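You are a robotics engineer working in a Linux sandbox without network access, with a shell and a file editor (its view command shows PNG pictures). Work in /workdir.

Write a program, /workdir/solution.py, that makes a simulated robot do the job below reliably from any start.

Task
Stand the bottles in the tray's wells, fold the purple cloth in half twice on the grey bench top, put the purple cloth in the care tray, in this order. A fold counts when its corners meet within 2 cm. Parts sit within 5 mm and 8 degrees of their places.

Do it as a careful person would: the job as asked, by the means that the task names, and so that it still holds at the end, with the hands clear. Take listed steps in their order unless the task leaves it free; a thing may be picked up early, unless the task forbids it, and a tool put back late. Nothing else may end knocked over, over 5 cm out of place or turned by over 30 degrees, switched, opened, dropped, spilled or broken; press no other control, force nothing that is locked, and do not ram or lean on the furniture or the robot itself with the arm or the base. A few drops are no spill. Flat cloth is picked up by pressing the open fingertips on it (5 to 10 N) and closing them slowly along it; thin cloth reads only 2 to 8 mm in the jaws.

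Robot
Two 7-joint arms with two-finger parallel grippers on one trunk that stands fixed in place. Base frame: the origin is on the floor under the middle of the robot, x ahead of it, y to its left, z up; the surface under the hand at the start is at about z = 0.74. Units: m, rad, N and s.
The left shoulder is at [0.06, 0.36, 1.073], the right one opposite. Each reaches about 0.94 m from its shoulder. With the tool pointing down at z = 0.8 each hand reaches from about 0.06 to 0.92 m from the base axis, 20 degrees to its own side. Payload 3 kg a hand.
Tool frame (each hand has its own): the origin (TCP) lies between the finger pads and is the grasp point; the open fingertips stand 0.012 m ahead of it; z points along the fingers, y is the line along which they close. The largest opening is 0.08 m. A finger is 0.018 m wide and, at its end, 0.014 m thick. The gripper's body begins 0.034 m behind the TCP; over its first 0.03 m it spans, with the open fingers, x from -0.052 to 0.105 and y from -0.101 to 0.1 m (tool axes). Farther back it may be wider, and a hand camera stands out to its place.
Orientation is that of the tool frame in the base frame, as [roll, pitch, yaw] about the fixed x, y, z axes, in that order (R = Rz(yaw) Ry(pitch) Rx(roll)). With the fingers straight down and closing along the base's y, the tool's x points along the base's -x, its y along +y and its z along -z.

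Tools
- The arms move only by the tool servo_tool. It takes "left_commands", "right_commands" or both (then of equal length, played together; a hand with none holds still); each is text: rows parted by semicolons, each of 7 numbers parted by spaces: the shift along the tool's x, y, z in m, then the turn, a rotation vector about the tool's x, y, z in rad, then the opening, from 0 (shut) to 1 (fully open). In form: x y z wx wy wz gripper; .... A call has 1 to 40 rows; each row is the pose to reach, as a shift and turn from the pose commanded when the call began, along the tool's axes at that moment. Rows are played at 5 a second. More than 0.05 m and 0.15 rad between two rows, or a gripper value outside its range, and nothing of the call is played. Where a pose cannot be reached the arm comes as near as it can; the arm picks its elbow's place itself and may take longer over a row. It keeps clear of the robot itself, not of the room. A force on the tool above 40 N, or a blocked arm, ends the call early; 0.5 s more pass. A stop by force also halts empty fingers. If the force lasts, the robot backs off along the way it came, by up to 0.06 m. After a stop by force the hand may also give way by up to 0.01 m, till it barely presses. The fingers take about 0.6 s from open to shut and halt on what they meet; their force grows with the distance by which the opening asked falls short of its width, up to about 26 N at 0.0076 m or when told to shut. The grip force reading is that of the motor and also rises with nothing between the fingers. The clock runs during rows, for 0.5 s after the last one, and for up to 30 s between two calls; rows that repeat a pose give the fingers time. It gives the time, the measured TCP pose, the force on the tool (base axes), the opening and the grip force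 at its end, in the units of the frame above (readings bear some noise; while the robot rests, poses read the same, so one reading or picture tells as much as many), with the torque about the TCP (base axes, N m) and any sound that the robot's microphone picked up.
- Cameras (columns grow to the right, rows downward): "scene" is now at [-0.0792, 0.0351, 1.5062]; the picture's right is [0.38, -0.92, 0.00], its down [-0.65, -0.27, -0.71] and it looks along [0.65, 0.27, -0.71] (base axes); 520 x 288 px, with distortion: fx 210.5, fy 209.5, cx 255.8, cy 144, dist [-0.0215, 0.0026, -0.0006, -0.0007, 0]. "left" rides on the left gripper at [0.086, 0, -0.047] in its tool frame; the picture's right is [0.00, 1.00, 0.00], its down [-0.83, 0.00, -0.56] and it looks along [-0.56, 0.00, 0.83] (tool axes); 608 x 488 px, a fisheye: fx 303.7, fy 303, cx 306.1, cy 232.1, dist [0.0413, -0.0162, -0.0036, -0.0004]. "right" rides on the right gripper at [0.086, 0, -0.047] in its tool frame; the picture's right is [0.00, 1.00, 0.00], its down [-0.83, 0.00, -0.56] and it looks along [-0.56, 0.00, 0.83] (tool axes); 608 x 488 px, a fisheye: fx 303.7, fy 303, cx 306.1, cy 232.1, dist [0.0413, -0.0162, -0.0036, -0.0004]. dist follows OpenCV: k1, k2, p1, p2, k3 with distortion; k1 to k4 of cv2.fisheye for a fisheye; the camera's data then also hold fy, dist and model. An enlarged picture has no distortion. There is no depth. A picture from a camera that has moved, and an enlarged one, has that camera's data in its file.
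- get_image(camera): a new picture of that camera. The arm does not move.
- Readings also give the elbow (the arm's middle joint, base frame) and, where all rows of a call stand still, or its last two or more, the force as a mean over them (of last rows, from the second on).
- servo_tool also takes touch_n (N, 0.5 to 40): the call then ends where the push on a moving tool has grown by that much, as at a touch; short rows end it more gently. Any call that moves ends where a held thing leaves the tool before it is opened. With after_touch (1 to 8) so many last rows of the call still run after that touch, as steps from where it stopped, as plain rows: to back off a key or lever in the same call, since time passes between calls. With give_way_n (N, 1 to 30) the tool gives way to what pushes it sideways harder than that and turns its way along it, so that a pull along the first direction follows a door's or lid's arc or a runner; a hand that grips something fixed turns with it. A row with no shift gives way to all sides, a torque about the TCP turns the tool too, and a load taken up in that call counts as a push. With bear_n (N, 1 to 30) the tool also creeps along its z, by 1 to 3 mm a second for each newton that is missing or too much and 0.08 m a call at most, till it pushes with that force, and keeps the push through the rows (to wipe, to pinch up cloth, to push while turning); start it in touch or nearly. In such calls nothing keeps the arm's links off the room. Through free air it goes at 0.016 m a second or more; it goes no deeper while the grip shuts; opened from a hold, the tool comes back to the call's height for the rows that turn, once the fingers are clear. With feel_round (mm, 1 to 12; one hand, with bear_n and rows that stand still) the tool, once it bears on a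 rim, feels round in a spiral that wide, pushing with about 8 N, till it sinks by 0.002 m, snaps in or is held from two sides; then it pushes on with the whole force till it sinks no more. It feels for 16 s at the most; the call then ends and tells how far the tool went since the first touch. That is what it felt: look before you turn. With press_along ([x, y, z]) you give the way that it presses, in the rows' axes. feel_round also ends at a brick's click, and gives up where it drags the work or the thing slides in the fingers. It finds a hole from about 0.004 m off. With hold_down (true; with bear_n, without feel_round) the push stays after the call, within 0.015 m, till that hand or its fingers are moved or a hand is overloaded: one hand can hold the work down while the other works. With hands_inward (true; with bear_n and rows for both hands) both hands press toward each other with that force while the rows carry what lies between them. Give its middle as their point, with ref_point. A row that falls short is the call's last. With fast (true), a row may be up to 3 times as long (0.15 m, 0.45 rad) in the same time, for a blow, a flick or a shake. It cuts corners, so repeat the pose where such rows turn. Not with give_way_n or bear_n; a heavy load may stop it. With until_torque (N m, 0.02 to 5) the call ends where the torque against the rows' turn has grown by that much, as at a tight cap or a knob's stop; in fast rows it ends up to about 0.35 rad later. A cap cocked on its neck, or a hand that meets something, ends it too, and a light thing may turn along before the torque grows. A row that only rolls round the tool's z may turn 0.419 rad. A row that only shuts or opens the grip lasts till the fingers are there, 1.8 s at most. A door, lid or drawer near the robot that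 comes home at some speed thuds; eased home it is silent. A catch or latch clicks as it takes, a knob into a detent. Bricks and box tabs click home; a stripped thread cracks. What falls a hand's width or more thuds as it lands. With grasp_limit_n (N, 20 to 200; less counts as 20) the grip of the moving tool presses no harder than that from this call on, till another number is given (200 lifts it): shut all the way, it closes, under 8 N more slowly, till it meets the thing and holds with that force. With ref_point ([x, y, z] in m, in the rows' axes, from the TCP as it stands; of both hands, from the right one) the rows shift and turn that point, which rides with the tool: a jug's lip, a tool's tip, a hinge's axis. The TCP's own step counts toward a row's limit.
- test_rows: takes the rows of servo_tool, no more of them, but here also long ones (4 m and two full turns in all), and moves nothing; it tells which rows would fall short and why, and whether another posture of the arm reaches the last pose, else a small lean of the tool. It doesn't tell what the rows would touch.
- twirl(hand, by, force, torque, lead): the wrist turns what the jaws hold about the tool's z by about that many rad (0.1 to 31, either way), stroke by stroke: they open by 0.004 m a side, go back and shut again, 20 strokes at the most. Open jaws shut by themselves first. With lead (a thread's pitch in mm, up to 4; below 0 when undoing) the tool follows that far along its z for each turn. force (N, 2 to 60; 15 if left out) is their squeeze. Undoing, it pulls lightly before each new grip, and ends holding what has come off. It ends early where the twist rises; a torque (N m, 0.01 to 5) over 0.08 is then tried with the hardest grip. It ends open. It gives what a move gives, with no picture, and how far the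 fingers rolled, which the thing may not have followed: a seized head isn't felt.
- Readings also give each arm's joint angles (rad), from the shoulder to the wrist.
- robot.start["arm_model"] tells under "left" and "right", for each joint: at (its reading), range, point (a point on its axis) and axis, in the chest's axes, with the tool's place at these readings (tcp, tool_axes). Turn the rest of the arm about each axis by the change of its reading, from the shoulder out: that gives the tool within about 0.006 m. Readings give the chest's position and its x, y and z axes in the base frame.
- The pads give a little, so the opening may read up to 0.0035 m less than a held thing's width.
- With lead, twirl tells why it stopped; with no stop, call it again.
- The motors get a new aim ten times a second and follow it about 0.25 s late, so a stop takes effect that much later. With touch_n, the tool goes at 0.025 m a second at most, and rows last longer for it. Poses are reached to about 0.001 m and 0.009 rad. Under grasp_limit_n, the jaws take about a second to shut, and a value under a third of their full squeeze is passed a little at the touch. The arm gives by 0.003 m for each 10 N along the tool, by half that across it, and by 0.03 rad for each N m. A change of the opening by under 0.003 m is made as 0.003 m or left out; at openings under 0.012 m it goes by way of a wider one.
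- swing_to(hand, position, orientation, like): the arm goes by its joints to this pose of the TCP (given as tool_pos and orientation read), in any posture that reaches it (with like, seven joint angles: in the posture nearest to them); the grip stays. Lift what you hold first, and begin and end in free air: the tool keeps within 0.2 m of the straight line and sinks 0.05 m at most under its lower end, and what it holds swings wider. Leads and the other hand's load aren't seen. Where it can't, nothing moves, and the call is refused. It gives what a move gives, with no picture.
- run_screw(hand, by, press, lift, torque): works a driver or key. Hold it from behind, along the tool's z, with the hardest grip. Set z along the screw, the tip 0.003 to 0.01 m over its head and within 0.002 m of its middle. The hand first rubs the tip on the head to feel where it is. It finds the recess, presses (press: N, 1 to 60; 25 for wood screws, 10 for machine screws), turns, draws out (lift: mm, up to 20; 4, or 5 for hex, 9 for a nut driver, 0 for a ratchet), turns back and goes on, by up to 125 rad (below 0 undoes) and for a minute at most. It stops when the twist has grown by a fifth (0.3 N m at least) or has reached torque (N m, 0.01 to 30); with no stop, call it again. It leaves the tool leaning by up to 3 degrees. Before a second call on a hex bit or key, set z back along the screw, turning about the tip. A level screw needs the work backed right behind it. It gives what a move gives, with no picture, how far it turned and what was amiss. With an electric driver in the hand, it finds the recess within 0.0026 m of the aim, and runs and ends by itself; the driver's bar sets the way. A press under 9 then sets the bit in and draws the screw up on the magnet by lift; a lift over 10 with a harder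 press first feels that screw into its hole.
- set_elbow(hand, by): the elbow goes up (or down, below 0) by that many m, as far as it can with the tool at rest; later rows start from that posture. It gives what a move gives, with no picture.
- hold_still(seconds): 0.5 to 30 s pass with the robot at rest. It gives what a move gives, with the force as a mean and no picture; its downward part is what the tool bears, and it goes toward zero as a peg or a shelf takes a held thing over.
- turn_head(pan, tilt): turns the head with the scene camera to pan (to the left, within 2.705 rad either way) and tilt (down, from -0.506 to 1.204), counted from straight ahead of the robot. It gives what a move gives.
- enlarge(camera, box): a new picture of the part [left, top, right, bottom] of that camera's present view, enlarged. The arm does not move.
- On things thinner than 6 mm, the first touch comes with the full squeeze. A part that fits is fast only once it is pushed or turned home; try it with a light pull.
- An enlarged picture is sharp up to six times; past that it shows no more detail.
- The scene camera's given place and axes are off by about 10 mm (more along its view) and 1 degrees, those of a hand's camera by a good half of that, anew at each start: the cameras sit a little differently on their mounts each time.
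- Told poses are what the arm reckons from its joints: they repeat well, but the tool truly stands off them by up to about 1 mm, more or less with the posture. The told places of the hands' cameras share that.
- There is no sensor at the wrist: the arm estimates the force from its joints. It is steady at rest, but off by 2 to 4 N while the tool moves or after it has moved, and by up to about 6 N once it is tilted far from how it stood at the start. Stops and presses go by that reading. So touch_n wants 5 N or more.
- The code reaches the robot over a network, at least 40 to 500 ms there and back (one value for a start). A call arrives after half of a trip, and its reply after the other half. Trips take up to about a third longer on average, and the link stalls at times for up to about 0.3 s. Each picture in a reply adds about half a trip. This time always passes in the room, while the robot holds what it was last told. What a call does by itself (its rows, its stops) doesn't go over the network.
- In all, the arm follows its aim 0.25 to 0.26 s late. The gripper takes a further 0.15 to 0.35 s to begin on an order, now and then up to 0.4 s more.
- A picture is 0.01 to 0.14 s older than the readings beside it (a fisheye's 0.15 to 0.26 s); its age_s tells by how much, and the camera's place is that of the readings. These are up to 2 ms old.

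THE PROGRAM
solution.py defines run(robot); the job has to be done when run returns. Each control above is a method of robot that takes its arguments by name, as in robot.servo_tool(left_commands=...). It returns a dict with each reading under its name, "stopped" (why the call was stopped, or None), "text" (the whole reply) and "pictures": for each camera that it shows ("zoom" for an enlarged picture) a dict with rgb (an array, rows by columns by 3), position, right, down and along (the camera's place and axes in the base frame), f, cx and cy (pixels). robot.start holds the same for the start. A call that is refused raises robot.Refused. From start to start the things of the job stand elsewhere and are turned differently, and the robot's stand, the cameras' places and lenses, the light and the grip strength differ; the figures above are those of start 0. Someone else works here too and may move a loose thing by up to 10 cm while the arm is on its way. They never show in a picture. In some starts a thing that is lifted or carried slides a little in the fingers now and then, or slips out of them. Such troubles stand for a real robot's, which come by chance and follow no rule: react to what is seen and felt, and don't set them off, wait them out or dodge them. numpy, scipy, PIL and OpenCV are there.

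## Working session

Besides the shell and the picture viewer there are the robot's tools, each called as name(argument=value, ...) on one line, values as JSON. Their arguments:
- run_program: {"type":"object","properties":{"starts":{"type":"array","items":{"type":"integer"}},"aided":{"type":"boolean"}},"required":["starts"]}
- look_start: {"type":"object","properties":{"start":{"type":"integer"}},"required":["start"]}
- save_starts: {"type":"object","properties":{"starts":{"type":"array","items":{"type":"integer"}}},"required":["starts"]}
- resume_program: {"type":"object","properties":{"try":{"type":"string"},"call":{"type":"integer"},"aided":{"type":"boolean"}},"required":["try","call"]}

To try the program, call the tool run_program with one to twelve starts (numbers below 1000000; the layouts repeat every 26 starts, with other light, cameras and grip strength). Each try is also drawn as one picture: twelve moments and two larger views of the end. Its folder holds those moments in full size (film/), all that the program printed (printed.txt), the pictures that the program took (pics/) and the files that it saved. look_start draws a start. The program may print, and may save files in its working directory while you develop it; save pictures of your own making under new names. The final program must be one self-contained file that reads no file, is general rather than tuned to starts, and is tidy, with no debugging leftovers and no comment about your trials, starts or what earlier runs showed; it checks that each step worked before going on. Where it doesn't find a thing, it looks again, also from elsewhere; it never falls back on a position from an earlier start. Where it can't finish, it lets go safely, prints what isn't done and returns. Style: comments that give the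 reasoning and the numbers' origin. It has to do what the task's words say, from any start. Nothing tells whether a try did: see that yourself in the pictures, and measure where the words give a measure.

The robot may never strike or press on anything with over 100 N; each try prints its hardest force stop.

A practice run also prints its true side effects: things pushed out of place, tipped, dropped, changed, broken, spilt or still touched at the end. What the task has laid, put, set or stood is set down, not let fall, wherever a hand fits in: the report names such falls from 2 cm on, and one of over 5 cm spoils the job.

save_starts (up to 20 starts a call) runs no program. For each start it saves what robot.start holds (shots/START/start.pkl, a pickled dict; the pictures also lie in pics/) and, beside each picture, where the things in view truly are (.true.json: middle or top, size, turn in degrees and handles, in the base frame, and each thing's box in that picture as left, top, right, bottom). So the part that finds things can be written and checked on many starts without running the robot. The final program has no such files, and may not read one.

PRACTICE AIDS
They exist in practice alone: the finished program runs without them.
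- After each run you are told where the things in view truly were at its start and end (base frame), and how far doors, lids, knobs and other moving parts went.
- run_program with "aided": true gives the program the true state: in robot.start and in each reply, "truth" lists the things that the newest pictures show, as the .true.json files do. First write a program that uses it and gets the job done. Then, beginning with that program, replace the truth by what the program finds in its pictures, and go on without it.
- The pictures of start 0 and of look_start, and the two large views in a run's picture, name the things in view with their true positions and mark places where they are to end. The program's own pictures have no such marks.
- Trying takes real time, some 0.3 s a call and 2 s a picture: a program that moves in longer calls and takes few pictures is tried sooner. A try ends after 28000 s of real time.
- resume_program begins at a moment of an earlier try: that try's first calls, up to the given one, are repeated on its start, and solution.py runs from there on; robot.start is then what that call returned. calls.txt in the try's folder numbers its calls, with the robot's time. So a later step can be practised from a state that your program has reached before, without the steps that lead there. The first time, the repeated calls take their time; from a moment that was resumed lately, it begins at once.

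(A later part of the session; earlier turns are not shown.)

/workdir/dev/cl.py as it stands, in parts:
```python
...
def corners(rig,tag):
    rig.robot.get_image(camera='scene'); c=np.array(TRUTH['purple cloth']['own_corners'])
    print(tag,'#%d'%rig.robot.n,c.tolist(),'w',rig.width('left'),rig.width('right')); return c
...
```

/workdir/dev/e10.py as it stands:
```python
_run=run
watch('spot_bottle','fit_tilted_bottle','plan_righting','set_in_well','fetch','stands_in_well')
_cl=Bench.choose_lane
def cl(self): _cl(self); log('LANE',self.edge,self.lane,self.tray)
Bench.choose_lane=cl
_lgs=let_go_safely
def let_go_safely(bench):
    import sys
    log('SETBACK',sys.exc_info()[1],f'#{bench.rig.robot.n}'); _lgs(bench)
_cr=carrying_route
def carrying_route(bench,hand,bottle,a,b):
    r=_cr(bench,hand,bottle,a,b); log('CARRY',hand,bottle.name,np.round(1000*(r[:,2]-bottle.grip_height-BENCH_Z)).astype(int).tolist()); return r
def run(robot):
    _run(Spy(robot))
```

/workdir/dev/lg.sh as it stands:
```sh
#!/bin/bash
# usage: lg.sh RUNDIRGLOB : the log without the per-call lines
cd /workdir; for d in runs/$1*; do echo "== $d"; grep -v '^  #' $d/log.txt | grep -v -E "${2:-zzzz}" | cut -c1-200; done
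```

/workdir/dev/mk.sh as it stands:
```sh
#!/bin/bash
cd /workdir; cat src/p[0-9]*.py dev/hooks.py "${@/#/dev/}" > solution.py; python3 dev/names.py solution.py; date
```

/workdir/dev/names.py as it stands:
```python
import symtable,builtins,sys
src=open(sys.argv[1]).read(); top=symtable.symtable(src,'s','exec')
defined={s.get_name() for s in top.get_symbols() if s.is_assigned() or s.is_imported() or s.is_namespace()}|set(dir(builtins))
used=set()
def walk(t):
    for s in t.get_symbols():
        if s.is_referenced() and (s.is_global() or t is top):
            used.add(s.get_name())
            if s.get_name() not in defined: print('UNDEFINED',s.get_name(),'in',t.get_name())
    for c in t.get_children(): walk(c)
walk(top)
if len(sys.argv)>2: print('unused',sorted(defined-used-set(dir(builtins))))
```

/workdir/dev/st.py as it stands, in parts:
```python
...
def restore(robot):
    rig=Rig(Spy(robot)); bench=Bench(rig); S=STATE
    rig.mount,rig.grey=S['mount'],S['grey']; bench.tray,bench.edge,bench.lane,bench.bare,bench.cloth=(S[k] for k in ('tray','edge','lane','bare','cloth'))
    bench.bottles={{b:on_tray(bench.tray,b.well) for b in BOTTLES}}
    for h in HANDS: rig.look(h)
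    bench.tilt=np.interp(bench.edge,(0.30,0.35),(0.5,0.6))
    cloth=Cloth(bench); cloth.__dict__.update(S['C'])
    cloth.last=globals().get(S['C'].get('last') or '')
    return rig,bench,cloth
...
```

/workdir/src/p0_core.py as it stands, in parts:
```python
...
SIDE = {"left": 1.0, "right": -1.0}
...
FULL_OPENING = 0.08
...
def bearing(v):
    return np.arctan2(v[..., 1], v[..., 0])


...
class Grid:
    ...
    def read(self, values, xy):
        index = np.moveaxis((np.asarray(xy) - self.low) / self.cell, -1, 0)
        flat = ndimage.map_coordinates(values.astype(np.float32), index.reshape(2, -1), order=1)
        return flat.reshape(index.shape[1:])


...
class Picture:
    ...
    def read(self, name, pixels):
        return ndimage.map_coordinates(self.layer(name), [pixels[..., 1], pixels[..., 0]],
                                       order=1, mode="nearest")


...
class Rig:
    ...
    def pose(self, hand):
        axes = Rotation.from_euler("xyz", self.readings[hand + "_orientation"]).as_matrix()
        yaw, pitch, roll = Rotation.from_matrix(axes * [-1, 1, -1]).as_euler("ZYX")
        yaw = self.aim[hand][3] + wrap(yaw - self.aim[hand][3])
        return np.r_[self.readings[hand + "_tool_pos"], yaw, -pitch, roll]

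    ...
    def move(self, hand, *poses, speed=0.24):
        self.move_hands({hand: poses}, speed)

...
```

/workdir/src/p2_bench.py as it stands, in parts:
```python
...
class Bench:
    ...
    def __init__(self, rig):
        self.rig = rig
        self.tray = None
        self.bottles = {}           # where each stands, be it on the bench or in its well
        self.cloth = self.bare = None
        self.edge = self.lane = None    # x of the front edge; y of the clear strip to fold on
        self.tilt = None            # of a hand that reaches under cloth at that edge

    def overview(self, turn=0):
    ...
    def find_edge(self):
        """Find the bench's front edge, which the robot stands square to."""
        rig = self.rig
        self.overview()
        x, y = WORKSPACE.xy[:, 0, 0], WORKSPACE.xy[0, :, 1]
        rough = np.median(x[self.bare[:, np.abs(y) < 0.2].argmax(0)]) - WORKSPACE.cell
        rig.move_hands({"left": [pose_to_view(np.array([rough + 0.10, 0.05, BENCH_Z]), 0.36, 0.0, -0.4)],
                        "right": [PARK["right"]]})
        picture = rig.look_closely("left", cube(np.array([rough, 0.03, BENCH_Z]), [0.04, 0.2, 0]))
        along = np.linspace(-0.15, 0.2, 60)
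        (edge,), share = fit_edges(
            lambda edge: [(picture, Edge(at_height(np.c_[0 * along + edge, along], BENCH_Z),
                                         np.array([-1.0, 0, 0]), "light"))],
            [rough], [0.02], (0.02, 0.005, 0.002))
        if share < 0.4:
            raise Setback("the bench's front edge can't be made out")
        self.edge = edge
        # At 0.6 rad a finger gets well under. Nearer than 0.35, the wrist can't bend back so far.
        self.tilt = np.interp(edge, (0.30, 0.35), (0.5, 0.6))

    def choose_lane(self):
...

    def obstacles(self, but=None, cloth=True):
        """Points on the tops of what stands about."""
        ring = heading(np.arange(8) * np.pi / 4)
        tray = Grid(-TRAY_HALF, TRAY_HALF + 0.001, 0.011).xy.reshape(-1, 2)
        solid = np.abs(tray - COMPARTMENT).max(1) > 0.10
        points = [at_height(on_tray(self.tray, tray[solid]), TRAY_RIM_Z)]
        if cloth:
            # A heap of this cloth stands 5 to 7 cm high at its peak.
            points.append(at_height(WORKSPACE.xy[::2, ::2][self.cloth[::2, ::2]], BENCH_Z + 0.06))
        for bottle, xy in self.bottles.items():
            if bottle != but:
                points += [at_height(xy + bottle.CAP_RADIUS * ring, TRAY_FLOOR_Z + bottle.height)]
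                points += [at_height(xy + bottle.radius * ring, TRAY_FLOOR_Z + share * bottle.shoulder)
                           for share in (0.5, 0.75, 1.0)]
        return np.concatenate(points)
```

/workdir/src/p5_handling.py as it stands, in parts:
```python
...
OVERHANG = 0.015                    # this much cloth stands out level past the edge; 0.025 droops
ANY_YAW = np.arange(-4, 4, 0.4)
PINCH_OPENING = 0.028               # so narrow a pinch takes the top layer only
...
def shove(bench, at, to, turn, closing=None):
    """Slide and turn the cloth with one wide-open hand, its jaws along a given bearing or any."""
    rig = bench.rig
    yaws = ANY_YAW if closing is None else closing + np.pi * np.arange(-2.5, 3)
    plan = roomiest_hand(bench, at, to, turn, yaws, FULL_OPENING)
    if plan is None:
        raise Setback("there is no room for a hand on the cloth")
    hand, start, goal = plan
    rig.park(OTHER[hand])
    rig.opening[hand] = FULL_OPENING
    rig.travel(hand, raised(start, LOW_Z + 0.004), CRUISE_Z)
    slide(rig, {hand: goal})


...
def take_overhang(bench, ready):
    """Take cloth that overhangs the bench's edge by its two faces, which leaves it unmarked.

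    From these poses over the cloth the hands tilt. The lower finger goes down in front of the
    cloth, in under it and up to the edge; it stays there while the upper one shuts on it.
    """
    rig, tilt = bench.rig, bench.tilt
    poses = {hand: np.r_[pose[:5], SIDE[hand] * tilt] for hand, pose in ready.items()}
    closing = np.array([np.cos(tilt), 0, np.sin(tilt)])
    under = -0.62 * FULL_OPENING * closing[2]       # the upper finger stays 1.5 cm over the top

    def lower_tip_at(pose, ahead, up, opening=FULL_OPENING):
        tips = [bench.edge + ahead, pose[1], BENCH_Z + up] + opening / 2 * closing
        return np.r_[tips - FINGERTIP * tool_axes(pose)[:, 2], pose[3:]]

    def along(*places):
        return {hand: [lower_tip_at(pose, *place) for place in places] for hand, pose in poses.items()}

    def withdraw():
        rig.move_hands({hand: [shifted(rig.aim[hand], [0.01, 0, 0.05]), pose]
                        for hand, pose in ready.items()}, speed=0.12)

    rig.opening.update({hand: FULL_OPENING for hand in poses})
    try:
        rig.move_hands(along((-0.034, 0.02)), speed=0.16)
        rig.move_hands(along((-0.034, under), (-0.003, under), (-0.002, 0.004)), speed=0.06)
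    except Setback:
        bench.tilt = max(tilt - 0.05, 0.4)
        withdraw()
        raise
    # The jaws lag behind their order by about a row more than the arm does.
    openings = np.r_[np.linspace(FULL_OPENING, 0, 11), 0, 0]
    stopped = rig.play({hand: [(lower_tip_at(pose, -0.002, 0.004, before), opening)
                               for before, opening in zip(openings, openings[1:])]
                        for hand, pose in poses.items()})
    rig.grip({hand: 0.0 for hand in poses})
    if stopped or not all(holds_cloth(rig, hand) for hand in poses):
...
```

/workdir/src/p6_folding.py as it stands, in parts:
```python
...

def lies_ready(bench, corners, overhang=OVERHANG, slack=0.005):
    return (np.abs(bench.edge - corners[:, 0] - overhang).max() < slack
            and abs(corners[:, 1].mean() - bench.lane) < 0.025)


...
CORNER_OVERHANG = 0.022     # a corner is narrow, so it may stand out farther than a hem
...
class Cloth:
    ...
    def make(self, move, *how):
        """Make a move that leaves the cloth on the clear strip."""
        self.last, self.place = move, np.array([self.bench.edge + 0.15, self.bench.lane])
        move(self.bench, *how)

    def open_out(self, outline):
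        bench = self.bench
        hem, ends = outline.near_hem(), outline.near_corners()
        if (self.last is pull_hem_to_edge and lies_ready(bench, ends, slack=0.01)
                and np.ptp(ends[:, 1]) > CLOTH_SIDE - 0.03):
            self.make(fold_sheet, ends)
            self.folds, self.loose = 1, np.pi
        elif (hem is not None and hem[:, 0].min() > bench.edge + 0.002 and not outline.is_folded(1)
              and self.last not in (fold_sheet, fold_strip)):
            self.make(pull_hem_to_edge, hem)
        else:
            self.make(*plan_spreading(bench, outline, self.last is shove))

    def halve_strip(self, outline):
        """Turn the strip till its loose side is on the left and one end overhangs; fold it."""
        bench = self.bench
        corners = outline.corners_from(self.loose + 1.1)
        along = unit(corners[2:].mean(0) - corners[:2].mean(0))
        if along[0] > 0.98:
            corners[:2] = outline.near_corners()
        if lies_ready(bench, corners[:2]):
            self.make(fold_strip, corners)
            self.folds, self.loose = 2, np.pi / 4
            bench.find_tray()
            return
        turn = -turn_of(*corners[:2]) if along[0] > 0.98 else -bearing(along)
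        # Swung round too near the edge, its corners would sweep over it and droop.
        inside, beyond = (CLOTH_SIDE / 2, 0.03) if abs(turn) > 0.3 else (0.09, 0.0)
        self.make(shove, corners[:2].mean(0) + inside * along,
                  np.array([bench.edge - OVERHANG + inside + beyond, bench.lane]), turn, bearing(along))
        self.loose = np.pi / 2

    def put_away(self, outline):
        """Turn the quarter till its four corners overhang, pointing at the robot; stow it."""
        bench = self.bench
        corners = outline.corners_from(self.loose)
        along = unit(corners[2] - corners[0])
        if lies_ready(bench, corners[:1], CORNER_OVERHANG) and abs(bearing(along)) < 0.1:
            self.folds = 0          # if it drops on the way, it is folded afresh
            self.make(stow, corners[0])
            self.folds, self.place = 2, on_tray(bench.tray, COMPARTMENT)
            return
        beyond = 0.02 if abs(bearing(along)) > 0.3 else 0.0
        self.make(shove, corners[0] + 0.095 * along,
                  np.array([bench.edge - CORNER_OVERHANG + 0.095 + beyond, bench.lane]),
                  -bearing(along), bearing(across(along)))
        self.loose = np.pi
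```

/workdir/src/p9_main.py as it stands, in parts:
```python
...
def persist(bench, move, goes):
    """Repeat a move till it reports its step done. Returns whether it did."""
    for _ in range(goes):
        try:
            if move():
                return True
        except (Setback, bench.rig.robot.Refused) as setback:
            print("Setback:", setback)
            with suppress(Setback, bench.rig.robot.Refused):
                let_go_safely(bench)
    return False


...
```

```bash
cd /workdir && python3 - <<'EOF'
import re
p='src/p5_handling.py'; s=open(p).read()
s=s.replace("""ANY_YAW = np""","""EDGE_TILT = 0.6                     # tilted so far, the lower finger gets under the overhang
ANY_YAW = np""")
s=s.replace("""    rig, tilt = bench.rig, bench.tilt
    poses = {hand: np.r_[pose[:5], SIDE[hand] * tilt] for hand, pose in ready.items()}
    closing = np.array([np.cos(tilt), 0, np.sin(tilt)])
    under = -0.62 * FULL_OPENING * closing[2]       # the upper finger stays 1.5 cm over the top
""","""    rig = bench.rig
    poses = {hand: np.r_[pose[:5], SIDE[hand] * EDGE_TILT] for hand, pose in ready.items()}
    closing = np.array([np.cos(EDGE_TILT), 0, np.sin(EDGE_TILT)])
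""")
s=s.replace("(-0.034, under), (-0.003, under)","(-0.034, -0.028), (-0.003, -0.028)")
s=s.replace("""        bench.tilt = max(tilt - 0.05, 0.4)
""","""        bench.aside = min(bench.aside + 0.03, 0.13)
""")
open(p,'w').write(s)
p='src/p2_bench.py'; s=open(p).read()
s=s.replace("""        self.tilt = None            # of a hand that reaches under cloth at that edge
""","""        # Two tilted hands close together, right in front of the robot, would bend a wrist back
        # past its stop. So once the cloth is narrow it is worked on this far to one side.
        self.aside = 0.07
""")
s=s.replace("""        # At 0.6 rad a finger gets well under. Nearer than 0.35, the wrist can't bend back so far.
        self.tilt = np.interp(edge, (0.30, 0.35), (0.5, 0.6))
""","")
s=s.replace("""    def obstacles(self""","""    def side_lane(self):
        return np.copysign(max(abs(self.lane), self.aside), self.lane)

    def obstacles(self""")
open(p,'w').write(s)
p='src/p6_folding.py'; s=open(p).read()
s=s.replace("""def lies_ready(bench, corners, overhang=OVERHANG, slack=0.005):
    return (np.abs(bench.edge - corners[:, 0] - overhang).max() < slack
            and abs(corners[:, 1].mean() - bench.lane) < 0.025)
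""","""def lies_ready(corners, x, lane, slack=0.005):
    return np.abs(corners[:, 0] - x).max() < slack and abs(corners[:, 1].mean() - lane) < 0.02
""")
s=s.replace("lies_ready(bench, ends, slack=0.01)","lies_ready(ends, bench.edge - OVERHANG, bench.lane, 0.01)")
s=s.replace("""        if lies_ready(bench, corners[:2]):""","""        x, y = bench.edge - OVERHANG, bench.side_lane()
        if lies_ready(corners[:2], x, y):""")
s=s.replace("""        self.make(shove, corners[:2].mean(0) + inside * along,
                  np.array([bench.edge - OVERHANG + inside + beyond, bench.lane]), turn, bearing(along))""",
"""        self.make(shove, corners[:2].mean(0) + inside * along, np.array([x + inside + beyond, y]),
                  turn, bearing(along))""")
s=s.replace("""        if lies_ready(bench, corners[:1], CORNER_OVERHANG) and""","""        x, y = bench.edge - CORNER_OVERHANG, bench.side_lane()
        if lies_ready(corners[:1], x, y) and""")
s=s.replace("""        self.make(shove, corners[0] + 0.095 * along,
                  np.array([bench.edge - CORNER_OVERHANG + 0.095 + beyond, bench.lane]),
""","""        self.make(shove, corners[0] + 0.095 * along, np.array([x + 0.095 + beyond, y]),
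""")
s=s.replace("""        self.last, self.place = move, np.array([self.bench.edge + 0.15, self.bench.lane])
""","""        lane = self.bench.side_lane() if self.folds else self.bench.lane
        self.last, self.place = move, np.array([self.bench.edge + 0.15, lane])
""")
open(p,'w').write(s)
p='dev/st.py'; s=open(p).read()
s=s.replace("    bench.tilt=np.interp(bench.edge,(0.30,0.35),(0.5,0.6))\n","")
open(p,'w').write(s)
EOF
grep -n "lies_ready\|side_lane" src/*.py; dev/lg.sh 053_start2 'spot_|stands_in|fit_|plan_c|CARRY|see_corner|MID|take_corners|^ \[|SHORT|SETB' | head -40; cat src/p4_outline.py
```

```text
src/p2_bench.py:195:    def side_lane(self):
src/p6_folding.py:67:def lies_ready(corners, x, lane, slack=0.005):
src/p6_folding.py:260:        lane = self.bench.side_lane() if self.folds else self.bench.lane
src/p6_folding.py:267:        if (self.last is pull_hem_to_edge and lies_ready(ends, bench.edge - OVERHANG, bench.lane, 0.01)
src/p6_folding.py:284:        x, y = bench.edge - OVERHANG, bench.side_lane()
src/p6_folding.py:285:        if lies_ready(corners[:2], x, y):
src/p6_folding.py:302:        x, y = bench.edge - CORNER_OVERHANG, bench.side_lane()
src/p6_folding.py:303:        if lies_ready(corners[:1], x, y) and abs(bearing(along)) < 0.1:
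== runs/053_start2
set_in_well (pol, [0.705 0.408 0.848 0.075 0.    0.   ]) -> True
set_in_well (cle, [0.661 0.351 0.836 0.184 0.    0.   ]) -> True
set_in_well (oil, [0.62  0.296 0.824 0.086 0.    0.   ]) -> True
LANE 0.30044199711121783 -0.011999999999999567 [0.576 0.42  4.061]
VIEW v0 #109 f0 t=171 area 0.28 rect 186 x 188 fill 0.67 [[443,91,1],[485,16,1],[594,81,3],[600,169,1]] gaps 86 127 88 175 151 191
shove ([0.55  0.114], [ 0.49  -0.012], 0.5374) -> None
VIEW v1 #117 f0 t=187 area 0.30 rect 190 x 193 fill 0.68 [[408,-82,1],[478,-121,4],[545,-1,1],[502,71,3]] gaps 80 137 84 180 159 193
PINCH [0.0029, 0.0026]
stretch () -> 0.1305
LETGO [([0.6  , 0.057, 0.768]), ([ 0.601, -0.078,  0.767])] [0.0029, 0.0026] [[586,-94,24],[476,-107,1],[369,58,4],[603,94,18]] gaps 113 197 237 189 266 238
spread ([ 0.46  -0.009  0.768  0.118 -0.426  0.   ]) -> None
VIEW v2 #139 f0 t=239 area 0.48 rect 192 x 286 fill 0.74 [[583,-98,18],[476,-107,1],[369,58,4],[654,81,1]] gaps 109 197 286 193 265 259
PINCH [0.002, 0.0019]
stretch () -> 0.2225
LETGO [([0.601, 0.101, 0.769]), ([ 0.602, -0.125,  0.768])] [0.002, 0.0019] [[376,-181,6],[564,-131,1],[590,130,35],[362,103,1]] gaps 195 264 232 284 379 309
spread ([ 0.455 -0.02   0.768  0.149  0.738  0.   ]) -> None
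VIEW v3 #155 f0 t=285 area 0.85 rect 260 x 303 fill 0.91 [[379,-182,6],[561,-129,1],[583,130,18],[362,103,1]] gaps 190 260 223 286 373 306
pull_hem_to_edge ([[ 0.363  0.102] [ 0.381 -0.182]]) -> None
VIEW v4 #164 f0 t=307 area 0.85 rect 258 x 304 fill 0.91 [[282,-153,2],[468,-116,1],[505,141,18],[283,129,-3]] gaps 190 260 223 282 369 307
TOOK [([0.291, 0.11 , 0.775]), ([ 0.291, -0.134,  0.772])] [0.0019, 0.0019] [[285,-152,40],[459,-117,1],[497,139,18],[287,125,43]] gaps 182 259 212 277 361 300
LETGO [([0.351, 0.112, 0.764]), ([ 0.356, -0.132,  0.764])] [0.0019, 0.0019] [[356,-149,33],[331,-151,1],[326,138,6],[351,127,34]] gaps 41 289 39 276 290 281
fold_sheet ([[ 0.283  0.129] [ 0.285 -0.155]]) -> None
VIEW v5 #192 f1 t=355 area 0.52 rect 149 x 303 fill 0.96 [[332,-153,5],[331,-151,1],[326,138,5],[329,130,3]] gaps 5 289 9 283 291 281
shove ([ 0.401 -0.01 ], [ 0.46  -0.012], -1.5870, 1.5870) -> None
VIEW v6 #199 f1 t=374 area 0.52 rect 149 x 302 fill 0.97 [[317,55,5],[319,56,1],[608,68,5],[599,64,3]] gaps 5 289 10 282 291 280
shove ([ 0.405 -0.012], [ 0.375 -0.012], -0.0068, 0.0397) -> None
VIEW v7 #206 f1 t=390 area 0.52 rect 149 x 303 fill 0.97 [[289,56,5],[291,57,0],[582,64,5],[573,60,3]] gaps 5 291 10 284 293 282
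VIEW v8 #232 f1 t=435 area 0.52 rect 149 x 302 fill 0.97 [[288,55,5],[291,57,0],[582,64,5],[573,60,3]] gaps 6 291 10 285 294 282
VIEW v9 #267 f1 t=489 area 0.52 rect 149 x 300 fill 0.97 [[288,55,5],[291,57,0],[582,64,5],[573,60,3]] gaps 6 291 10 285 294 282
VIEW v10 #307 f1 t=545 area 0.52 rect 149 x 301 fill 0.97 [[288,55,5],[291,57,0],[582,64,5],[573,60,3]] gaps 6 291 10 285 294 282
VIEW v11 #347 f1 t=603 area 0.52 rect 150 x 302 fill 0.97 [[287,55,5],[291,57,0],[582,64,5],[573,60,3]] gaps 7 291 10 286 295 282
VIEW v12 #391 f1 t=664 area 0.52 rect 149 x 301 fill 0.97 [[287,55,5],[291,58,0],[582,64,5],[573,60,3]] gaps 7 291 10 286 295 282
VIEW v13 #439 f1 t=731 area 0.52 rect 149 x 302 fill 0.97 [[287,55,4],[291,58,0],[582,64,5],[573,60,3]] gaps 6 291 10 286 295 282
VIEW v14 #474 f1 t=784 area 0.52 rect 150 x 301 fill 0.97 [[287,55,5],[291,58,0],[582,64,5],[573,60,3]] gaps 7 291 10 286 295 282
VIEW v15 #518 f1 t=846 area 0.52 rect 150 x 302 fill 0.97 [[287,55,5],[291,58,0],[582,64,5],[573,60,3]] gaps 7 291 10 286 295 282
VIEW v16 #554 f1 t=900 area 0.52 rect 149 x 301 fill 0.97 [[287,55,5],[291,58,0],[582,64,5],[573,60,3]] gaps 7 291 10 286 295 282
VIEW v17 #594 f1 t=956 area 0.52 rect 149 x 301 fill 0.97 [[287,55,5],[291,58,0],[582,64,5],[573,60,3]] gaps 7 291 10 286 295 282
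VIEW v18 #630 f1 t=1013 area 0.52 rect 149 x 302 fill 0.97 [[287,55,5],[291,58,0],[582,64,5],[573,60,3]] gaps 7 291 10 286 295 282
VIEW v19 #664 f1 t=1066 area 0.52 rect 149 x 302 fill 0.97 [[287,55,4],[291,58,0],[582,64,5],[573,60,3]] gaps 6 291 10 286 295 282


# ------------------------------------------------------------------------------ the cloth's outline

CLOTH_SIDE = 0.29           # measured from corner to corner on the cloth lying flat

# A point of the outline, and how likely it is one of the cloth's own four corners.
Tip = namedtuple("Tip", "index xy trust")


def enclosed(polygon):
    """A polygon's area; below zero if it runs clockwise."""
    return (across(polygon) * np.roll(polygon, -1, 0)).sum() / 2


def cloth_mask(picture, grid, z):
    """The cells of a level grid that show cloth, and those that the picture shows at all."""
    points = at_height(grid.xy, z)
    seen = picture.sees(points)
    return ndimage.binary_opening(seen & (purple(picture, picture.project(points)) > 0.5)), seen


class Outline:
    """The cloth seen from above: points 1 mm apart, anticlockwise round it."""

    def __init__(self, picture, middle, z):
        grid = Grid(middle - 0.30, middle + 0.30, 0.001)
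        mask, seen = cloth_mask(picture, grid, z)
        mask = ndimage.binary_fill_holes(largest_patch(mask))
        self.area = mask.sum() * grid.cell**2
        if self.area < 0.05 * CLOTH_SIDE**2:
            raise Setback("the cloth is not where it was seen")
        self.grid, self.picture = grid, picture
        self.depth = ndimage.distance_transform_edt(mask) * grid.cell
        self.whole = not (ndimage.binary_dilation(mask, iterations=3) & ~seen).any()
        self.middle = grid.xy[mask].mean(0)
        contour = max(cv2.findContours(mask.astype(np.uint8), cv2.RETR_EXTERNAL,
                                       cv2.CHAIN_APPROX_NONE)[0], key=len)[:, 0, ::-1]
        points = ndimage.gaussian_filter1d(grid.place(contour), 1.5, axis=0, mode="wrap")
        if enclosed(points) < 0:
            points = points[::-1]
        steps = np.cumsum(length(points - np.roll(points, 1, 0)))
        even = np.arange(0, steps[-1], 0.001)
        self.points = np.stack([np.interp(even, steps, axis, period=steps[-1])
                                for axis in points.T], 1)

    def deepest(self, xy, within):
        """The place near xy that lies farthest inside the outline."""
        depth = np.where(length(self.grid.xy - xy) <= within, self.depth, -1)
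        return self.grid.place(np.unravel_index(depth.argmax(), depth.shape))

    def angles(self, first, last):
        """At each point, the inner angle between the stretches so many mm before and after it."""
        before, after = (np.roll(self.points, sign * last, 0) - np.roll(self.points, sign * first, 0)
                         for sign in (1, -1))
        return (bearing(before) - bearing(after)) % (2 * np.pi)

    def tips(self):
        """The outline's points. A true corner is square both near its tip and farther off."""
        bend = self.angles(0, 16)
        sharpest = (bend == ndimage.minimum_filter1d(bend, 41, mode="wrap")) & (bend < 2.7)
        # Blur rounds off the last 5 mm of a corner.
        misfit = ((self.angles(5, 18) - 1.6) / 0.28)**2 + ((self.angles(5, 38) - 1.57) / 0.30)**2
        return [Tip(i, self.points[i], 0.1 + 0.7 * np.exp(-misfit[i] / 2))
                for i in np.flatnonzero(sharpest)]

    def is_hem(self, first, second):
        """Whether the outline runs from one corner to the next as a whole, straight hem."""
        count = (second.index - first.index) % len(self.points)
        chord = second.xy - first.xy
        aside = (np.roll(self.points, -first.index, 0)[:count] - first.xy) @ across(unit(chord))
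        return (min(first.trust, second.trust) > 0.25 and abs(length(chord) - CLOTH_SIDE + 0.008) < 0.019
                and np.abs(aside).max(initial=0) < 0.02)

    def near_hem(self):
        """The left and right corner of a whole hem that faces the robot, or None."""
        for left, right in permutations(self.tips(), 2):
            if abs(turn_of(left.xy, right.xy)) < 0.5 and self.is_hem(left, right):
                return np.array([left.xy, right.xy])
        return None

    def near_corners(self):
        """The left and right end of a side that faces the robot squarely.

        They are taken from the sides that meet there, as the very corners may droop.
        """
        x, y = self.points[self.points[:, 0] < self.points[:, 0].min() + 0.03].T
        return np.array([[np.median(x[np.argsort(np.abs(y - end + inward))[:30]]), end]
                         for end, inward in ((y.max(), 0.03), (y.min(), -0.03))])

    def quad(self):
        """The four points of the outline that span the most area, anticlockwise."""
        hull = cv2.convexHull(self.points.astype(np.float32))[:, 0].astype(float)
        best = (0.0, None)
        for a in hull:
            # With a and c as a diagonal, the other two lie farthest from it on either side.
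            aside = across(hull - a) @ (hull - a).T
            c = np.ptp(aside, axis=1).argmax()
            if np.ptp(aside[c]) > best[0]:
                best = (np.ptp(aside[c]), [a, hull[aside[c].argmin()], hull[c], hull[aside[c].argmax()]])
        return np.array(best[1])

    def corners_from(self, direction):
        """The quad's corners, anticlockwise from the one that lies most in this direction."""
        quad = self.quad()
        return np.roll(quad, -(unit(quad - quad.mean(0)) @ heading(direction)).argmax(), 0)

    def is_folded(self, times):
        """Whether this is the outline of the cloth halved once or twice."""
        short, long = sorted(cv2.minAreaRect(self.points.astype(np.float32))[1])
        # The rolled creases and the blur add some 6 mm to a neat fold's outline.
        return (abs(short - CLOTH_SIDE / 2 - 0.006) < 0.018 and abs(long - CLOTH_SIDE / times - 0.006) < 0.022
                and self.area > 0.86 * short * long)


def turn_of(left, right):
    """How far the line between two places is turned from lying straight across the robot's front."""
    return wrap(bearing(left - right) - np.pi / 2)
```

```bash
cd /workdir && python3 - <<'EOF'
p='src/p9_main.py'; s=open(p).read()
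s=s.replace('''    """Repeat a move till it reports its step done. Returns whether it did."""
    for _ in range(goes):
        try:
            if move():
                return True
        except (Setback, bench.rig.robot.Refused) as setback:
            print("Setback:", setback)
            with suppress(Setback, bench.rig.robot.Refused):
                let_go_safely(bench)
    return False
''','''    """Repeat a move till it reports its step done, or fails time after time. Returns whether done."""
    failures = 0
    for _ in range(goes):
        try:
            if move():
                return True
            failures = 0
        except (Setback, bench.rig.robot.Refused) as setback:
            print("Setback:", setback)
            with suppress(Setback, bench.rig.robot.Refused):
                let_go_safely(bench)
            failures += 1
            if failures == 8:
                break
    return False
''')
open(p,'w').write(s)
EOF
dev/mk.sh h2.py e10.py
```

```text
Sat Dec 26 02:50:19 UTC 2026
```

run_program(starts=[28,34,32,35,48,47,30,39], aided=true)

```text
start 28: the program ran to its end; ended at 565 s after 347 calls; force stops 0; side effects: none; picture: runs/055_start28/film.png
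truly, at the start (base frame, m): care tray middle [0.577, 0.42, 0.755], turned -127.0 degrees; polish bottle middle [0.745, 0.027, 0.795], turned 178.0 degrees; cleaner bottle middle [0.469, 0.166, 0.789], turned -61.0 degrees; oil bottle middle [0.515, -0.054, 0.783], turned 144.0 degrees; purple cloth middle [0.554, 0.091, 0.754], its own corners [[0.443, 0.091, 0.741], [0.485, 0.016, 0.741], [0.594, 0.081, 0.743], [0.6, 0.169, 0.741]], 27% lying open; grey bench top top [0.649, -0.467, 0.74], turned -90.0 degrees; tray top [0.555, 0.437, 0.745], turned -127.0 degrees; red plug middle [0.431, -0.225, 0.746], turned -90.0 degrees; red lead middle [0.531, -0.245, 0.743]; red plug middle [0.431, -0.265, 0.746], turned -90.0 degrees; yellow plug middle [0.431, -0.31, 0.746], turned -90.0 degrees; yellow lead middle [0.53, -0.33, 0.743]; yellow plug middle [0.431, -0.35, 0.746], turned -90.0 degrees; tape tray middle [0.17, 0.624, 0.757], turned 0.0 degrees
truly, at the end (base frame, m): care tray middle [0.577, 0.42, 0.755], turned -127.0 degrees; polish bottle middle [0.707, 0.408, 0.8], turned -174.0 degrees; cleaner bottle middle [0.663, 0.351, 0.794], turned -53.0 degrees; oil bottle middle [0.621, 0.297, 0.788], turned 145.0 degrees; purple cloth middle [0.431, -0.128, 0.743], its own corners [[0.286, -0.057, 0.739], [0.298, -0.064, 0.744], [0.561, -0.049, 0.747], [0.572, -0.047, 0.741]], 50% lying open; tray top [0.555, 0.437, 0.745], turned -127.0 degrees; red plug middle [0.431, -0.225, 0.746], turned -90.0 degrees; red plug middle [0.431, -0.265, 0.746], turned -90.0 degrees; yellow plug middle [0.431, -0.31, 0.746], turned -90.0 degrees; yellow plug middle [0.431, -0.35, 0.746], turned -90.0 degrees; red lead middle [0.531, -0.245, 0.743]; yellow lead middle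 [0.53, -0.33, 0.743]; orange plug middle [0.39, -0.461, 0.746], turned 180.0 degrees; orange plug middle [0.43, -0.461, 0.746], turned -180.0 degrees; orange lead middle [0.41, -0.56, 0.743]; modular synthesizer middle [0.57, -0.535, 0.772], turned -90.0 degrees
Setback: the cleaner bottle would not go into its well
Setback: the oil bottle would not go into its well
Setback: a hand fell short of its pose
Setback: a hand fell short of its pose
Setback: a hand fell short of its pose
Setback: a hand fell short of its pose
Setback: a hand fell short of its pose
Setback: stopped in row 1 (left hand): the arm was blocked (arm near the other arm); the commanded pose is now the measured one
Setback: stopped in row 1 (left hand): the arm was blocked (arm near the other arm); the commanded pose is now the measured one
Setback: stopped in row 1 (left hand): the arm was blocked (arm near the other arm); the commanded pose is now the measured one
Setback: stopped in row 1 (left hand): the arm was blocked (arm near the other arm); the commanded pose is now the measured one
Setback: stopped in row 1 (left hand): the arm was blocked (arm near the other arm); the commanded pose is now the measured one
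Not done: folding the cloth twice and putting it in the tray

start 34: the program ran to its end; ended at 629 s after 311 calls; force stops 0; side effects: none; picture: runs/055_start34/film.png
truly, at the start (base frame, m): care tray middle [0.601, 0.406, 0.755], turned -7.0 degrees; polish bottle middle [0.44, -0.143, 0.795], turned 33.0 degrees; cleaner bottle middle [0.544, -0.14, 0.789], turned -28.0 degrees; oil bottle middle [0.342, 0.063, 0.783], turned -58.0 degrees; purple cloth middle [0.601, 0.074, 0.758], its own corners [[0.528, 0.1, 0.741], [0.544, 0.006, 0.745], [0.625, 0.083, 0.778], [0.545, 0.162, 0.741]], 24% lying open; grey bench top top [0.649, -0.467, 0.74], turned -90.0 degrees; tray top [0.598, 0.378, 0.745], turned -7.0 degrees; red lead middle [0.531, -0.245, 0.743]; red plug middle [0.431, -0.225, 0.746], turned -90.0 degrees; red plug middle [0.431, -0.265, 0.746], turned -90.0 degrees; yellow lead middle [0.53, -0.33, 0.743]; yellow plug middle [0.431, -0.31, 0.746], turned -90.0 degrees; yellow plug middle [0.431, -0.35, 0.746], turned -90.0 degrees
truly, at the end (base frame, m): care tray middle [0.601, 0.406, 0.755], turned -7.0 degrees; polish bottle middle [0.546, 0.525, 0.8], turned 24.0 degrees; cleaner bottle middle [0.617, 0.517, 0.794], turned -23.0 degrees; oil bottle middle [0.686, 0.507, 0.788], turned -56.0 degrees; purple cloth middle [0.431, -0.122, 0.742], its own corners [[0.568, -0.041, 0.745], [0.567, -0.038, 0.741], [0.282, -0.062, 0.738], [0.287, -0.062, 0.74]], 50% lying open; tray top [0.598, 0.378, 0.745], turned -7.0 degrees; red plug middle [0.431, -0.225, 0.746], turned -90.0 degrees; red plug middle [0.431, -0.265, 0.746], turned -90.0 degrees; yellow plug middle [0.431, -0.31, 0.746], turned -90.0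 degrees; yellow plug middle [0.431, -0.35, 0.746], turned -90.0 degrees; red lead middle [0.531, -0.245, 0.743]; yellow lead middle [0.53, -0.33, 0.743]; orange plug middle [0.39, -0.461, 0.746], turned 180.0 degrees; orange plug middle [0.43, -0.461, 0.746], turned -180.0 degrees; orange lead middle [0.41, -0.56, 0.743]; modular synthesizer middle [0.57, -0.535, 0.772], turned -90.0 degrees
Setback: the oil bottle would not go into its well
Setback: a hand fell short of its pose
Setback: a hand fell short of its pose
Setback: a hand fell short of its pose
Setback: a hand fell short of its pose
Setback: stopped in row 1 (left hand): the arm was blocked (arm near the other arm); the commanded pose is now the measured one
Setback: stopped in row 1 (left hand): the arm was blocked (arm near the other arm); the commanded pose is now the measured one
Setback: stopped in row 1 (left hand): the arm was blocked (arm near the other arm); the commanded pose is now the measured one
Setback: stopped in row 1 (left hand): the arm was blocked (arm near the other arm); the commanded pose is now the measured one
Setback: stopped in row 1 (left hand): the arm was blocked (arm near the other arm); the commanded pose is now the measured one
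Setback: stopped in row 1 (left hand): the arm was blocked (arm near the other arm); the commanded pose is now the measured one
Not done: folding the cloth twice and putting it in the tray

start 32: the program ran to its end; ended at 509 s after 277 calls; force stops 0; side effects: none; picture: runs/055_start32/film.png
truly, at the start (base frame, m): care tray middle [0.784, 0.435, 0.755], turned 153.0 degrees; polish bottle middle [0.553, 0.057, 0.795], turned 112.0 degrees; cleaner bottle middle [0.704, -0.103, 0.789], turned 104.0 degrees; oil bottle middle [0.666, 0.043, 0.783], turned -44.0 degrees; purple cloth middle [0.728, 0.154, 0.756], its own corners [[0.64, 0.201, 0.741], [0.653, 0.111, 0.741], [0.801, 0.113, 0.741], [0.731, 0.246, 0.744]], 27% lying open; tray top [0.797, 0.46, 0.745], turned 153.0 degrees; red plug middle [0.581, -0.175, 0.746], turned -90.0 degrees; red plug middle [0.581, -0.215, 0.746], turned -90.0 degrees; yellow plug middle [0.581, -0.26, 0.746], turned -90.0 degrees; red lead middle [0.681, -0.195, 0.743]; yellow plug middle [0.581, -0.3, 0.746], turned -90.0 degrees; yellow lead middle [0.68, -0.28, 0.743]; orange plug middle [0.54, -0.41, 0.746], turned -180.0 degrees; orange plug middle [0.58, -0.41, 0.746], turned -180.0 degrees
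truly, at the end (base frame, m): care tray middle [0.784, 0.435, 0.755], turned 153.0 degrees; polish bottle middle [0.795, 0.306, 0.8], turned 105.0 degrees; cleaner bottle middle [0.73, 0.34, 0.794], turned 104.0 degrees; oil bottle middle [0.671, 0.369, 0.788], turned -61.0 degrees; purple cloth middle [0.811, 0.468, 0.749], its own corners [[0.769, 0.553, 0.747], [0.762, 0.558, 0.746], [0.762, 0.556, 0.747], [0.769, 0.553, 0.748]], 26% lying open; tray top [0.797, 0.46, 0.745], turned 153.0 degrees; orange plug middle [0.54, -0.41, 0.746], turned -180.0 degrees; orange lead middle [0.56, -0.51, 0.743]; orange plug middle [0.58, -0.41, 0.746], turned -180.0 degrees; yellow plug middle [0.581, -0.3, 0.746], turned -90.0 degrees; tape tray middle [0.32, 0.674, 0.757], turned 0.0 degrees; yellow plug middle [0.581, -0.26, 0.746], turned -90.0 degrees; blue plug middle [0.581, -0.67, 0.746], turned -90.0 degrees; modular synthesizer middle [0.72, -0.485, 0.772], turned -90.0 degrees
Setback: the oil bottle is not where it was seen
Done.

start 35: the program ran to its end; ended at 547 s after 269 calls; force stops 0; side effects: none; picture: runs/055_start35/film.png
truly, at the start (base frame, m): care tray middle [0.534, 0.387, 0.755], turned -178.0 degrees; polish bottle middle [0.636, -0.074, 0.795], turned 171.0 degrees; cleaner bottle middle [0.877, -0.048, 0.789], turned -47.0 degrees; oil bottle middle [0.571, -0.078, 0.783], turned -123.0 degrees; purple cloth middle [0.658, 0.113, 0.757], its own corners [[0.565, 0.126, 0.753], [0.604, 0.03, 0.742], [0.716, 0.108, 0.741], [0.608, 0.161, 0.746]], 24% lying open; grey bench top top [0.749, -0.467, 0.74], turned -90.0 degrees; tray top [0.533, 0.415, 0.745], turned -178.0 degrees; red plug middle [0.531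, -0.225, 0.746], turned -90.0 degrees; red lead middle [0.631, -0.245, 0.743]; red plug middle [0.531, -0.265, 0.746], turned -90.0 degrees; yellow plug middle [0.531, -0.31, 0.746], turned -90.0 degrees; yellow lead middle [0.63, -0.33, 0.743]; yellow plug middle [0.531, -0.35, 0.746], turned -90.0 degrees
truly, at the end (base frame, m): care tray middle [0.534, 0.387, 0.755], turned -178.0 degrees; polish bottle middle [0.606, 0.279, 0.8], turned 176.0 degrees; cleaner bottle middle [0.535, 0.277, 0.794], turned 51.0 degrees; oil bottle middle [0.467, 0.275, 0.788], turned -128.0 degrees; purple cloth middle [0.53, 0.417, 0.749], its own corners [[0.461, 0.482, 0.75], [0.46, 0.481, 0.754], [0.451, 0.484, 0.746], [0.462, 0.48, 0.749]], 26% lying open; tray top [0.533, 0.415, 0.745], turned -178.0 degrees; orange plug middle [0.49, -0.461, 0.746], turned 180.0 degrees; orange plug middle [0.53, -0.461, 0.746], turned -180.0 degrees; yellow plug middle [0.531, -0.35, 0.746], turned -90.0 degrees; orange lead middle [0.51, -0.56, 0.743]; yellow plug middle [0.531, -0.31, 0.746], turned -90.0 degrees; red plug middle [0.531, -0.265, 0.746], turned -90.0 degrees; tape tray middle [0.27, 0.624, 0.757], turned 0.0 degrees; modular synthesizer middle [0.67, -0.535, 0.772], turned -90.0 degrees; yellow lead middle [0.63, -0.33, 0.743]; red plug middle [0.531, -0.225, 0.746], turned -90.0 degrees
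Done.

start 48: the program ran to its end; ended at 996 s after 457 calls; force stops 0; side effects: none; picture: runs/055_start48/film.png
truly, at the start (base frame, m): care tray middle [0.672, 0.44, 0.755], turned 10.0 degrees; polish bottle middle [0.783, -0.156, 0.795], turned -137.0 degrees; cleaner bottle middle [0.86, -0.039, 0.789], turned 19.0 degrees; oil bottle middle [0.783, -0.073, 0.783], turned 70.0 degrees; purple cloth middle [0.657, 0.085, 0.757], its own corners [[0.558, 0.098, 0.747], [0.584, 0.025, 0.744], [0.706, 0.096, 0.755], [0.64, 0.175, 0.741]], 23% lying open; tray top [0.677, 0.412, 0.745], turned 10.0 degrees; red lead middle [0.681, -0.245, 0.743]; red plug middle [0.581, -0.225, 0.746], turned -90.0 degrees; red plug middle [0.581, -0.265, 0.746], turned -90.0 degrees; yellow lead middle [0.68, -0.33, 0.743]; yellow plug middle [0.581, -0.31, 0.746], turned -90.0 degrees; tape tray middle [0.32, 0.624, 0.757], turned 0.0 degrees; yellow plug middle [0.581, -0.35, 0.746], turned -90.0 degrees
truly, at the end (base frame, m): care tray middle [0.672, 0.44, 0.755], turned 10.0 degrees; polish bottle middle [0.586, 0.536, 0.8], turned -143.0 degrees; cleaner bottle middle [0.656, 0.549, 0.794], turned 149.0 degrees; oil bottle middle [0.724, 0.561, 0.788], turned 79.0 degrees; purple cloth middle [0.678, 0.41, 0.75], its own corners [[0.618, 0.333, 0.754], [0.615, 0.341, 0.749], [0.624, 0.331, 0.753], [0.624, 0.323, 0.753]], 26% lying open; tray top [0.677, 0.412, 0.745], turned 10.0 degrees; orange plug middle [0.54, -0.461, 0.746], turned 180.0 degrees; orange plug middle [0.58, -0.461, 0.746], turned -180.0 degrees; orange lead middle [0.56, -0.56, 0.743]; yellow plug middle [0.581, -0.35, 0.746], turned -90.0 degrees; tape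 tray middle [0.32, 0.624, 0.757], turned 0.0 degrees; yellow plug middle [0.581, -0.31, 0.746], turned -90.0 degrees; red plug middle [0.581, -0.265, 0.746], turned -90.0 degrees; red plug middle [0.581, -0.225, 0.746], turned -90.0 degrees
Done.

start 47: the program ran to its end; ended at 531 s after 316 calls; force stops 0; side effects: none; picture: runs/055_start47/film.png
truly, at the start (base frame, m): care tray middle [0.677, 0.435, 0.755], turned -133.0 degrees; polish bottle middle [0.819, -0.221, 0.795], turned -88.0 degrees; cleaner bottle middle [0.68, -0.097, 0.789], turned 5.0 degrees; oil bottle middle [0.798, -0.09, 0.783], turned 61.0 degrees; purple cloth middle [0.722, 0.074, 0.759], its own corners [[0.627, 0.08, 0.763], [0.668, 0.005, 0.751], [0.783, 0.075, 0.756], [0.67, 0.151, 0.741]], 22% lying open; tray top [0.657, 0.454, 0.745], turned -133.0 degrees; orange lead middle [0.56, -0.56, 0.743]; orange plug middle [0.54, -0.46, 0.746], turned -180.0 degrees; orange plug middle [0.58, -0.46, 0.746], turned -180.0 degrees; blue plug middle [0.581, -0.72, 0.746], turned -90.0 degrees; blue plug middle [0.581, -0.76, 0.746], turned -90.0 degrees; green plug middle [0.581, -0.805, 0.746], turned -90.0 degrees; yellow plug middle [0.581, -0.35, 0.746], turned -90.0 degrees; modular synthesizer middle [0.72, -0.535, 0.772], turned -90.0 degrees; green plug middle [0.581, -0.845, 0.746], turned -90.0 degrees; blue lead middle [0.68, -0.74, 0.743]
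truly, at the end (base frame, m): care tray middle [0.677, 0.435, 0.755], turned -133.0 degrees; polish bottle middle [0.804, 0.408, 0.8], turned -95.0 degrees; cleaner bottle middle [0.754, 0.357, 0.794], turned 7.0 degrees; oil bottle middle [0.588, 0.032, 0.753], turned -8.0 degrees; purple cloth middle [0.724, 0.076, 0.756], its own corners [[0.626, 0.081, 0.762], [0.667, 0.007, 0.741], [0.786, 0.079, 0.758], [0.67, 0.154, 0.741]], 23% lying open; tray top [0.657, 0.454, 0.745], turned -133.0 degrees; orange plug middle [0.54, -0.46, 0.746], turned -180.0 degrees; orange plug middle [0.58, -0.46, 0.746], turned -180.0 degrees; orange lead middle [0.56, -0.56, 0.743]; yellow plug middle [0.581, -0.35, 0.746], turned -90.0 degrees; tape tray middle [0.32, 0.624, 0.757], turned 0.0 degrees; yellow plug middle [0.581, -0.31, 0.746], turned -90.0 degrees; red plug middle [0.581, -0.265, 0.746], turned -90.0 degrees; red plug middle [0.581, -0.225, 0.746], turned -90.0 degrees
Setback: the polish bottle would not go into its well
Setback: the polish bottle would not go into its well
Setback: stopped in row 25 (left hand): the held thing left the tool; the commanded pose is now the measured one
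Setback: the polish bottle would not go into its well
Setback: the oil bottle would not go into its well
Setback: stopped in row 5 (left hand): the held thing left the tool; the commanded pose is now the measured one
Setback: row 1 steps farther than a row can; nothing moved
Setback: a hand fell short of its pose
Setback: a hand fell short of its pose
Setback: a hand fell short of its pose
Setback: stopped in row 19 (left hand): the held thing left the tool; the commanded pose is now the measured one
Setback: the polish bottle is not where it was seen
Not done: standing the bottles in the wells; folding the cloth twice and putting it in the tray

start 30: the program ran to its end; ended at 131 s after 73 calls; force stops 4, the hardest at 40 N; side effects: none; picture: runs/055_start30/film.png
truly, at the start (base frame, m): care tray middle [0.582, 0.48, 0.755], turned 46.0 degrees; polish bottle middle [0.729, -0.016, 0.795], turned -20.0 degrees; cleaner bottle middle [0.568, -0.066, 0.789], turned -22.0 degrees; oil bottle middle [0.543, -0.001, 0.783], turned -48.0 degrees; purple cloth middle [0.604, 0.191, 0.754], its own corners [[0.493, 0.191, 0.741], [0.535, 0.116, 0.741], [0.644, 0.181, 0.743], [0.65, 0.269, 0.741]], 27% lying open; grey bench top top [0.699, -0.367, 0.74], turned -90.0 degrees; tray top [0.602, 0.46, 0.745], turned 46.0 degrees; red lead middle [0.581, -0.145, 0.743]; red plug middle [0.481, -0.125, 0.746], turned -90.0 degrees; red plug middle [0.481, -0.165, 0.746], turned -90.0 degrees; yellow lead middle [0.58, -0.23, 0.743]; yellow plug middle [0.481, -0.21, 0.746], turned -90.0 degrees; yellow plug middle [0.481, -0.25, 0.746], turned -90.0 degrees
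truly, at the end (base frame, m): care tray middle [0.582, 0.48, 0.755], turned 46.0 degrees; polish bottle middle [0.729, -0.016, 0.795], turned -20.0 degrees; cleaner bottle middle [0.568, -0.066, 0.789], turned -22.0 degrees; oil bottle middle [0.543, -0.001, 0.783], turned -48.0 degrees; purple cloth middle [0.604, 0.191, 0.754], its own corners [[0.493, 0.191, 0.741], [0.535, 0.116, 0.741], [0.644, 0.181, 0.743], [0.65, 0.269, 0.741]], 27% lying open; grey bench top top [0.699, -0.367, 0.74], turned -90.0 degrees; tray top [0.602, 0.46, 0.745], turned 46.0 degrees
Setback: stopped in row 5 (right hand): the force on the tool passed its limit at 40 N (the readings are from after the stop) (hand on the other arm); the commanded pose is now the measured one
Setback: stopped in row 6 (right hand): the force on the tool passed its limit at 40 N (the readings are from after the stop); the commanded pose is now the measured one
Setback: stopped in row 6 (right hand): the force on the tool passed its limit at 40 N (the readings are from after the stop); the commanded pose is now the measured one
Not done: finding the tray and the bench's edge; standing the bottles in the wells; folding the cloth twice and putting it in the tray

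start 39: the program ran to its end; ended at 647 s after 303 calls; force stops 0; side effects: none; picture: runs/055_start39/film.png
truly, at the start (base frame, m): care tray middle [0.63, 0.36, 0.755], turned 85.0 degrees; polish bottle middle [0.635, -0.175, 0.795], turned 128.0 degrees; cleaner bottle middle [0.401, -0.099, 0.789], turned 90.0 degrees; oil bottle middle [0.581, -0.111, 0.783], turned -102.0 degrees; purple cloth middle [0.606, 0.112, 0.758], its own corners [[0.507, 0.119, 0.756], [0.539, 0.043, 0.745], [0.638, 0.133, 0.77], [0.572, 0.203, 0.741]], 22% lying open; grey bench top top [0.699, -0.467, 0.74], turned -90.0 degrees; tray top [0.657, 0.357, 0.745], turned 85.0 degrees; red plug middle [0.481, -0.225, 0.746], turned -90.0 degrees; red lead middle [0.581, -0.245, 0.743]; red plug middle [0.481, -0.265, 0.746], turned -90.0 degrees; yellow plug middle [0.481, -0.31, 0.746], turned -90.0 degrees; yellow lead middle [0.58, -0.33, 0.743]; yellow plug middle [0.481, -0.35, 0.746], turned -90.0 degrees; orange plug middle [0.48, -0.46, 0.746], turned -180.0 degrees; orange plug middle [0.44, -0.46, 0.746], turned -180.0 degrees
truly, at the end (base frame, m): care tray middle [0.63, 0.36, 0.755], turned 85.0 degrees; polish bottle middle [0.515, 0.303, 0.8], turned 129.0 degrees; cleaner bottle middle [0.52, 0.374, 0.794], turned 122.0 degrees; oil bottle middle [0.527, 0.44, 0.788], turned -154.0 degrees; purple cloth middle [0.652, 0.36, 0.749], its own corners [[0.712, 0.294, 0.751], [0.699, 0.282, 0.752], [0.723, 0.293, 0.754], [0.727, 0.285, 0.754]], 28% lying open; tray top [0.657, 0.357, 0.745], turned 85.0 degrees; orange plug middle [0.44, -0.46, 0.746], turned -180.0 degrees; orange plug middle [0.48, -0.46, 0.746], turned -180.0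 degrees; yellow plug middle [0.481, -0.35, 0.746], turned -90.0 degrees; orange lead middle [0.46, -0.56, 0.743]; yellow plug middle [0.481, -0.31, 0.746], turned -90.0 degrees; modular synthesizer middle [0.62, -0.535, 0.772], turned -90.0 degrees; red plug middle [0.481, -0.265, 0.746], turned -90.0 degrees; yellow lead middle [0.58, -0.33, 0.743]; red plug middle [0.481, -0.225, 0.746], turned -90.0 degrees; tape tray middle [0.22, 0.624, 0.757], turned 0.0 degrees
Done.
```

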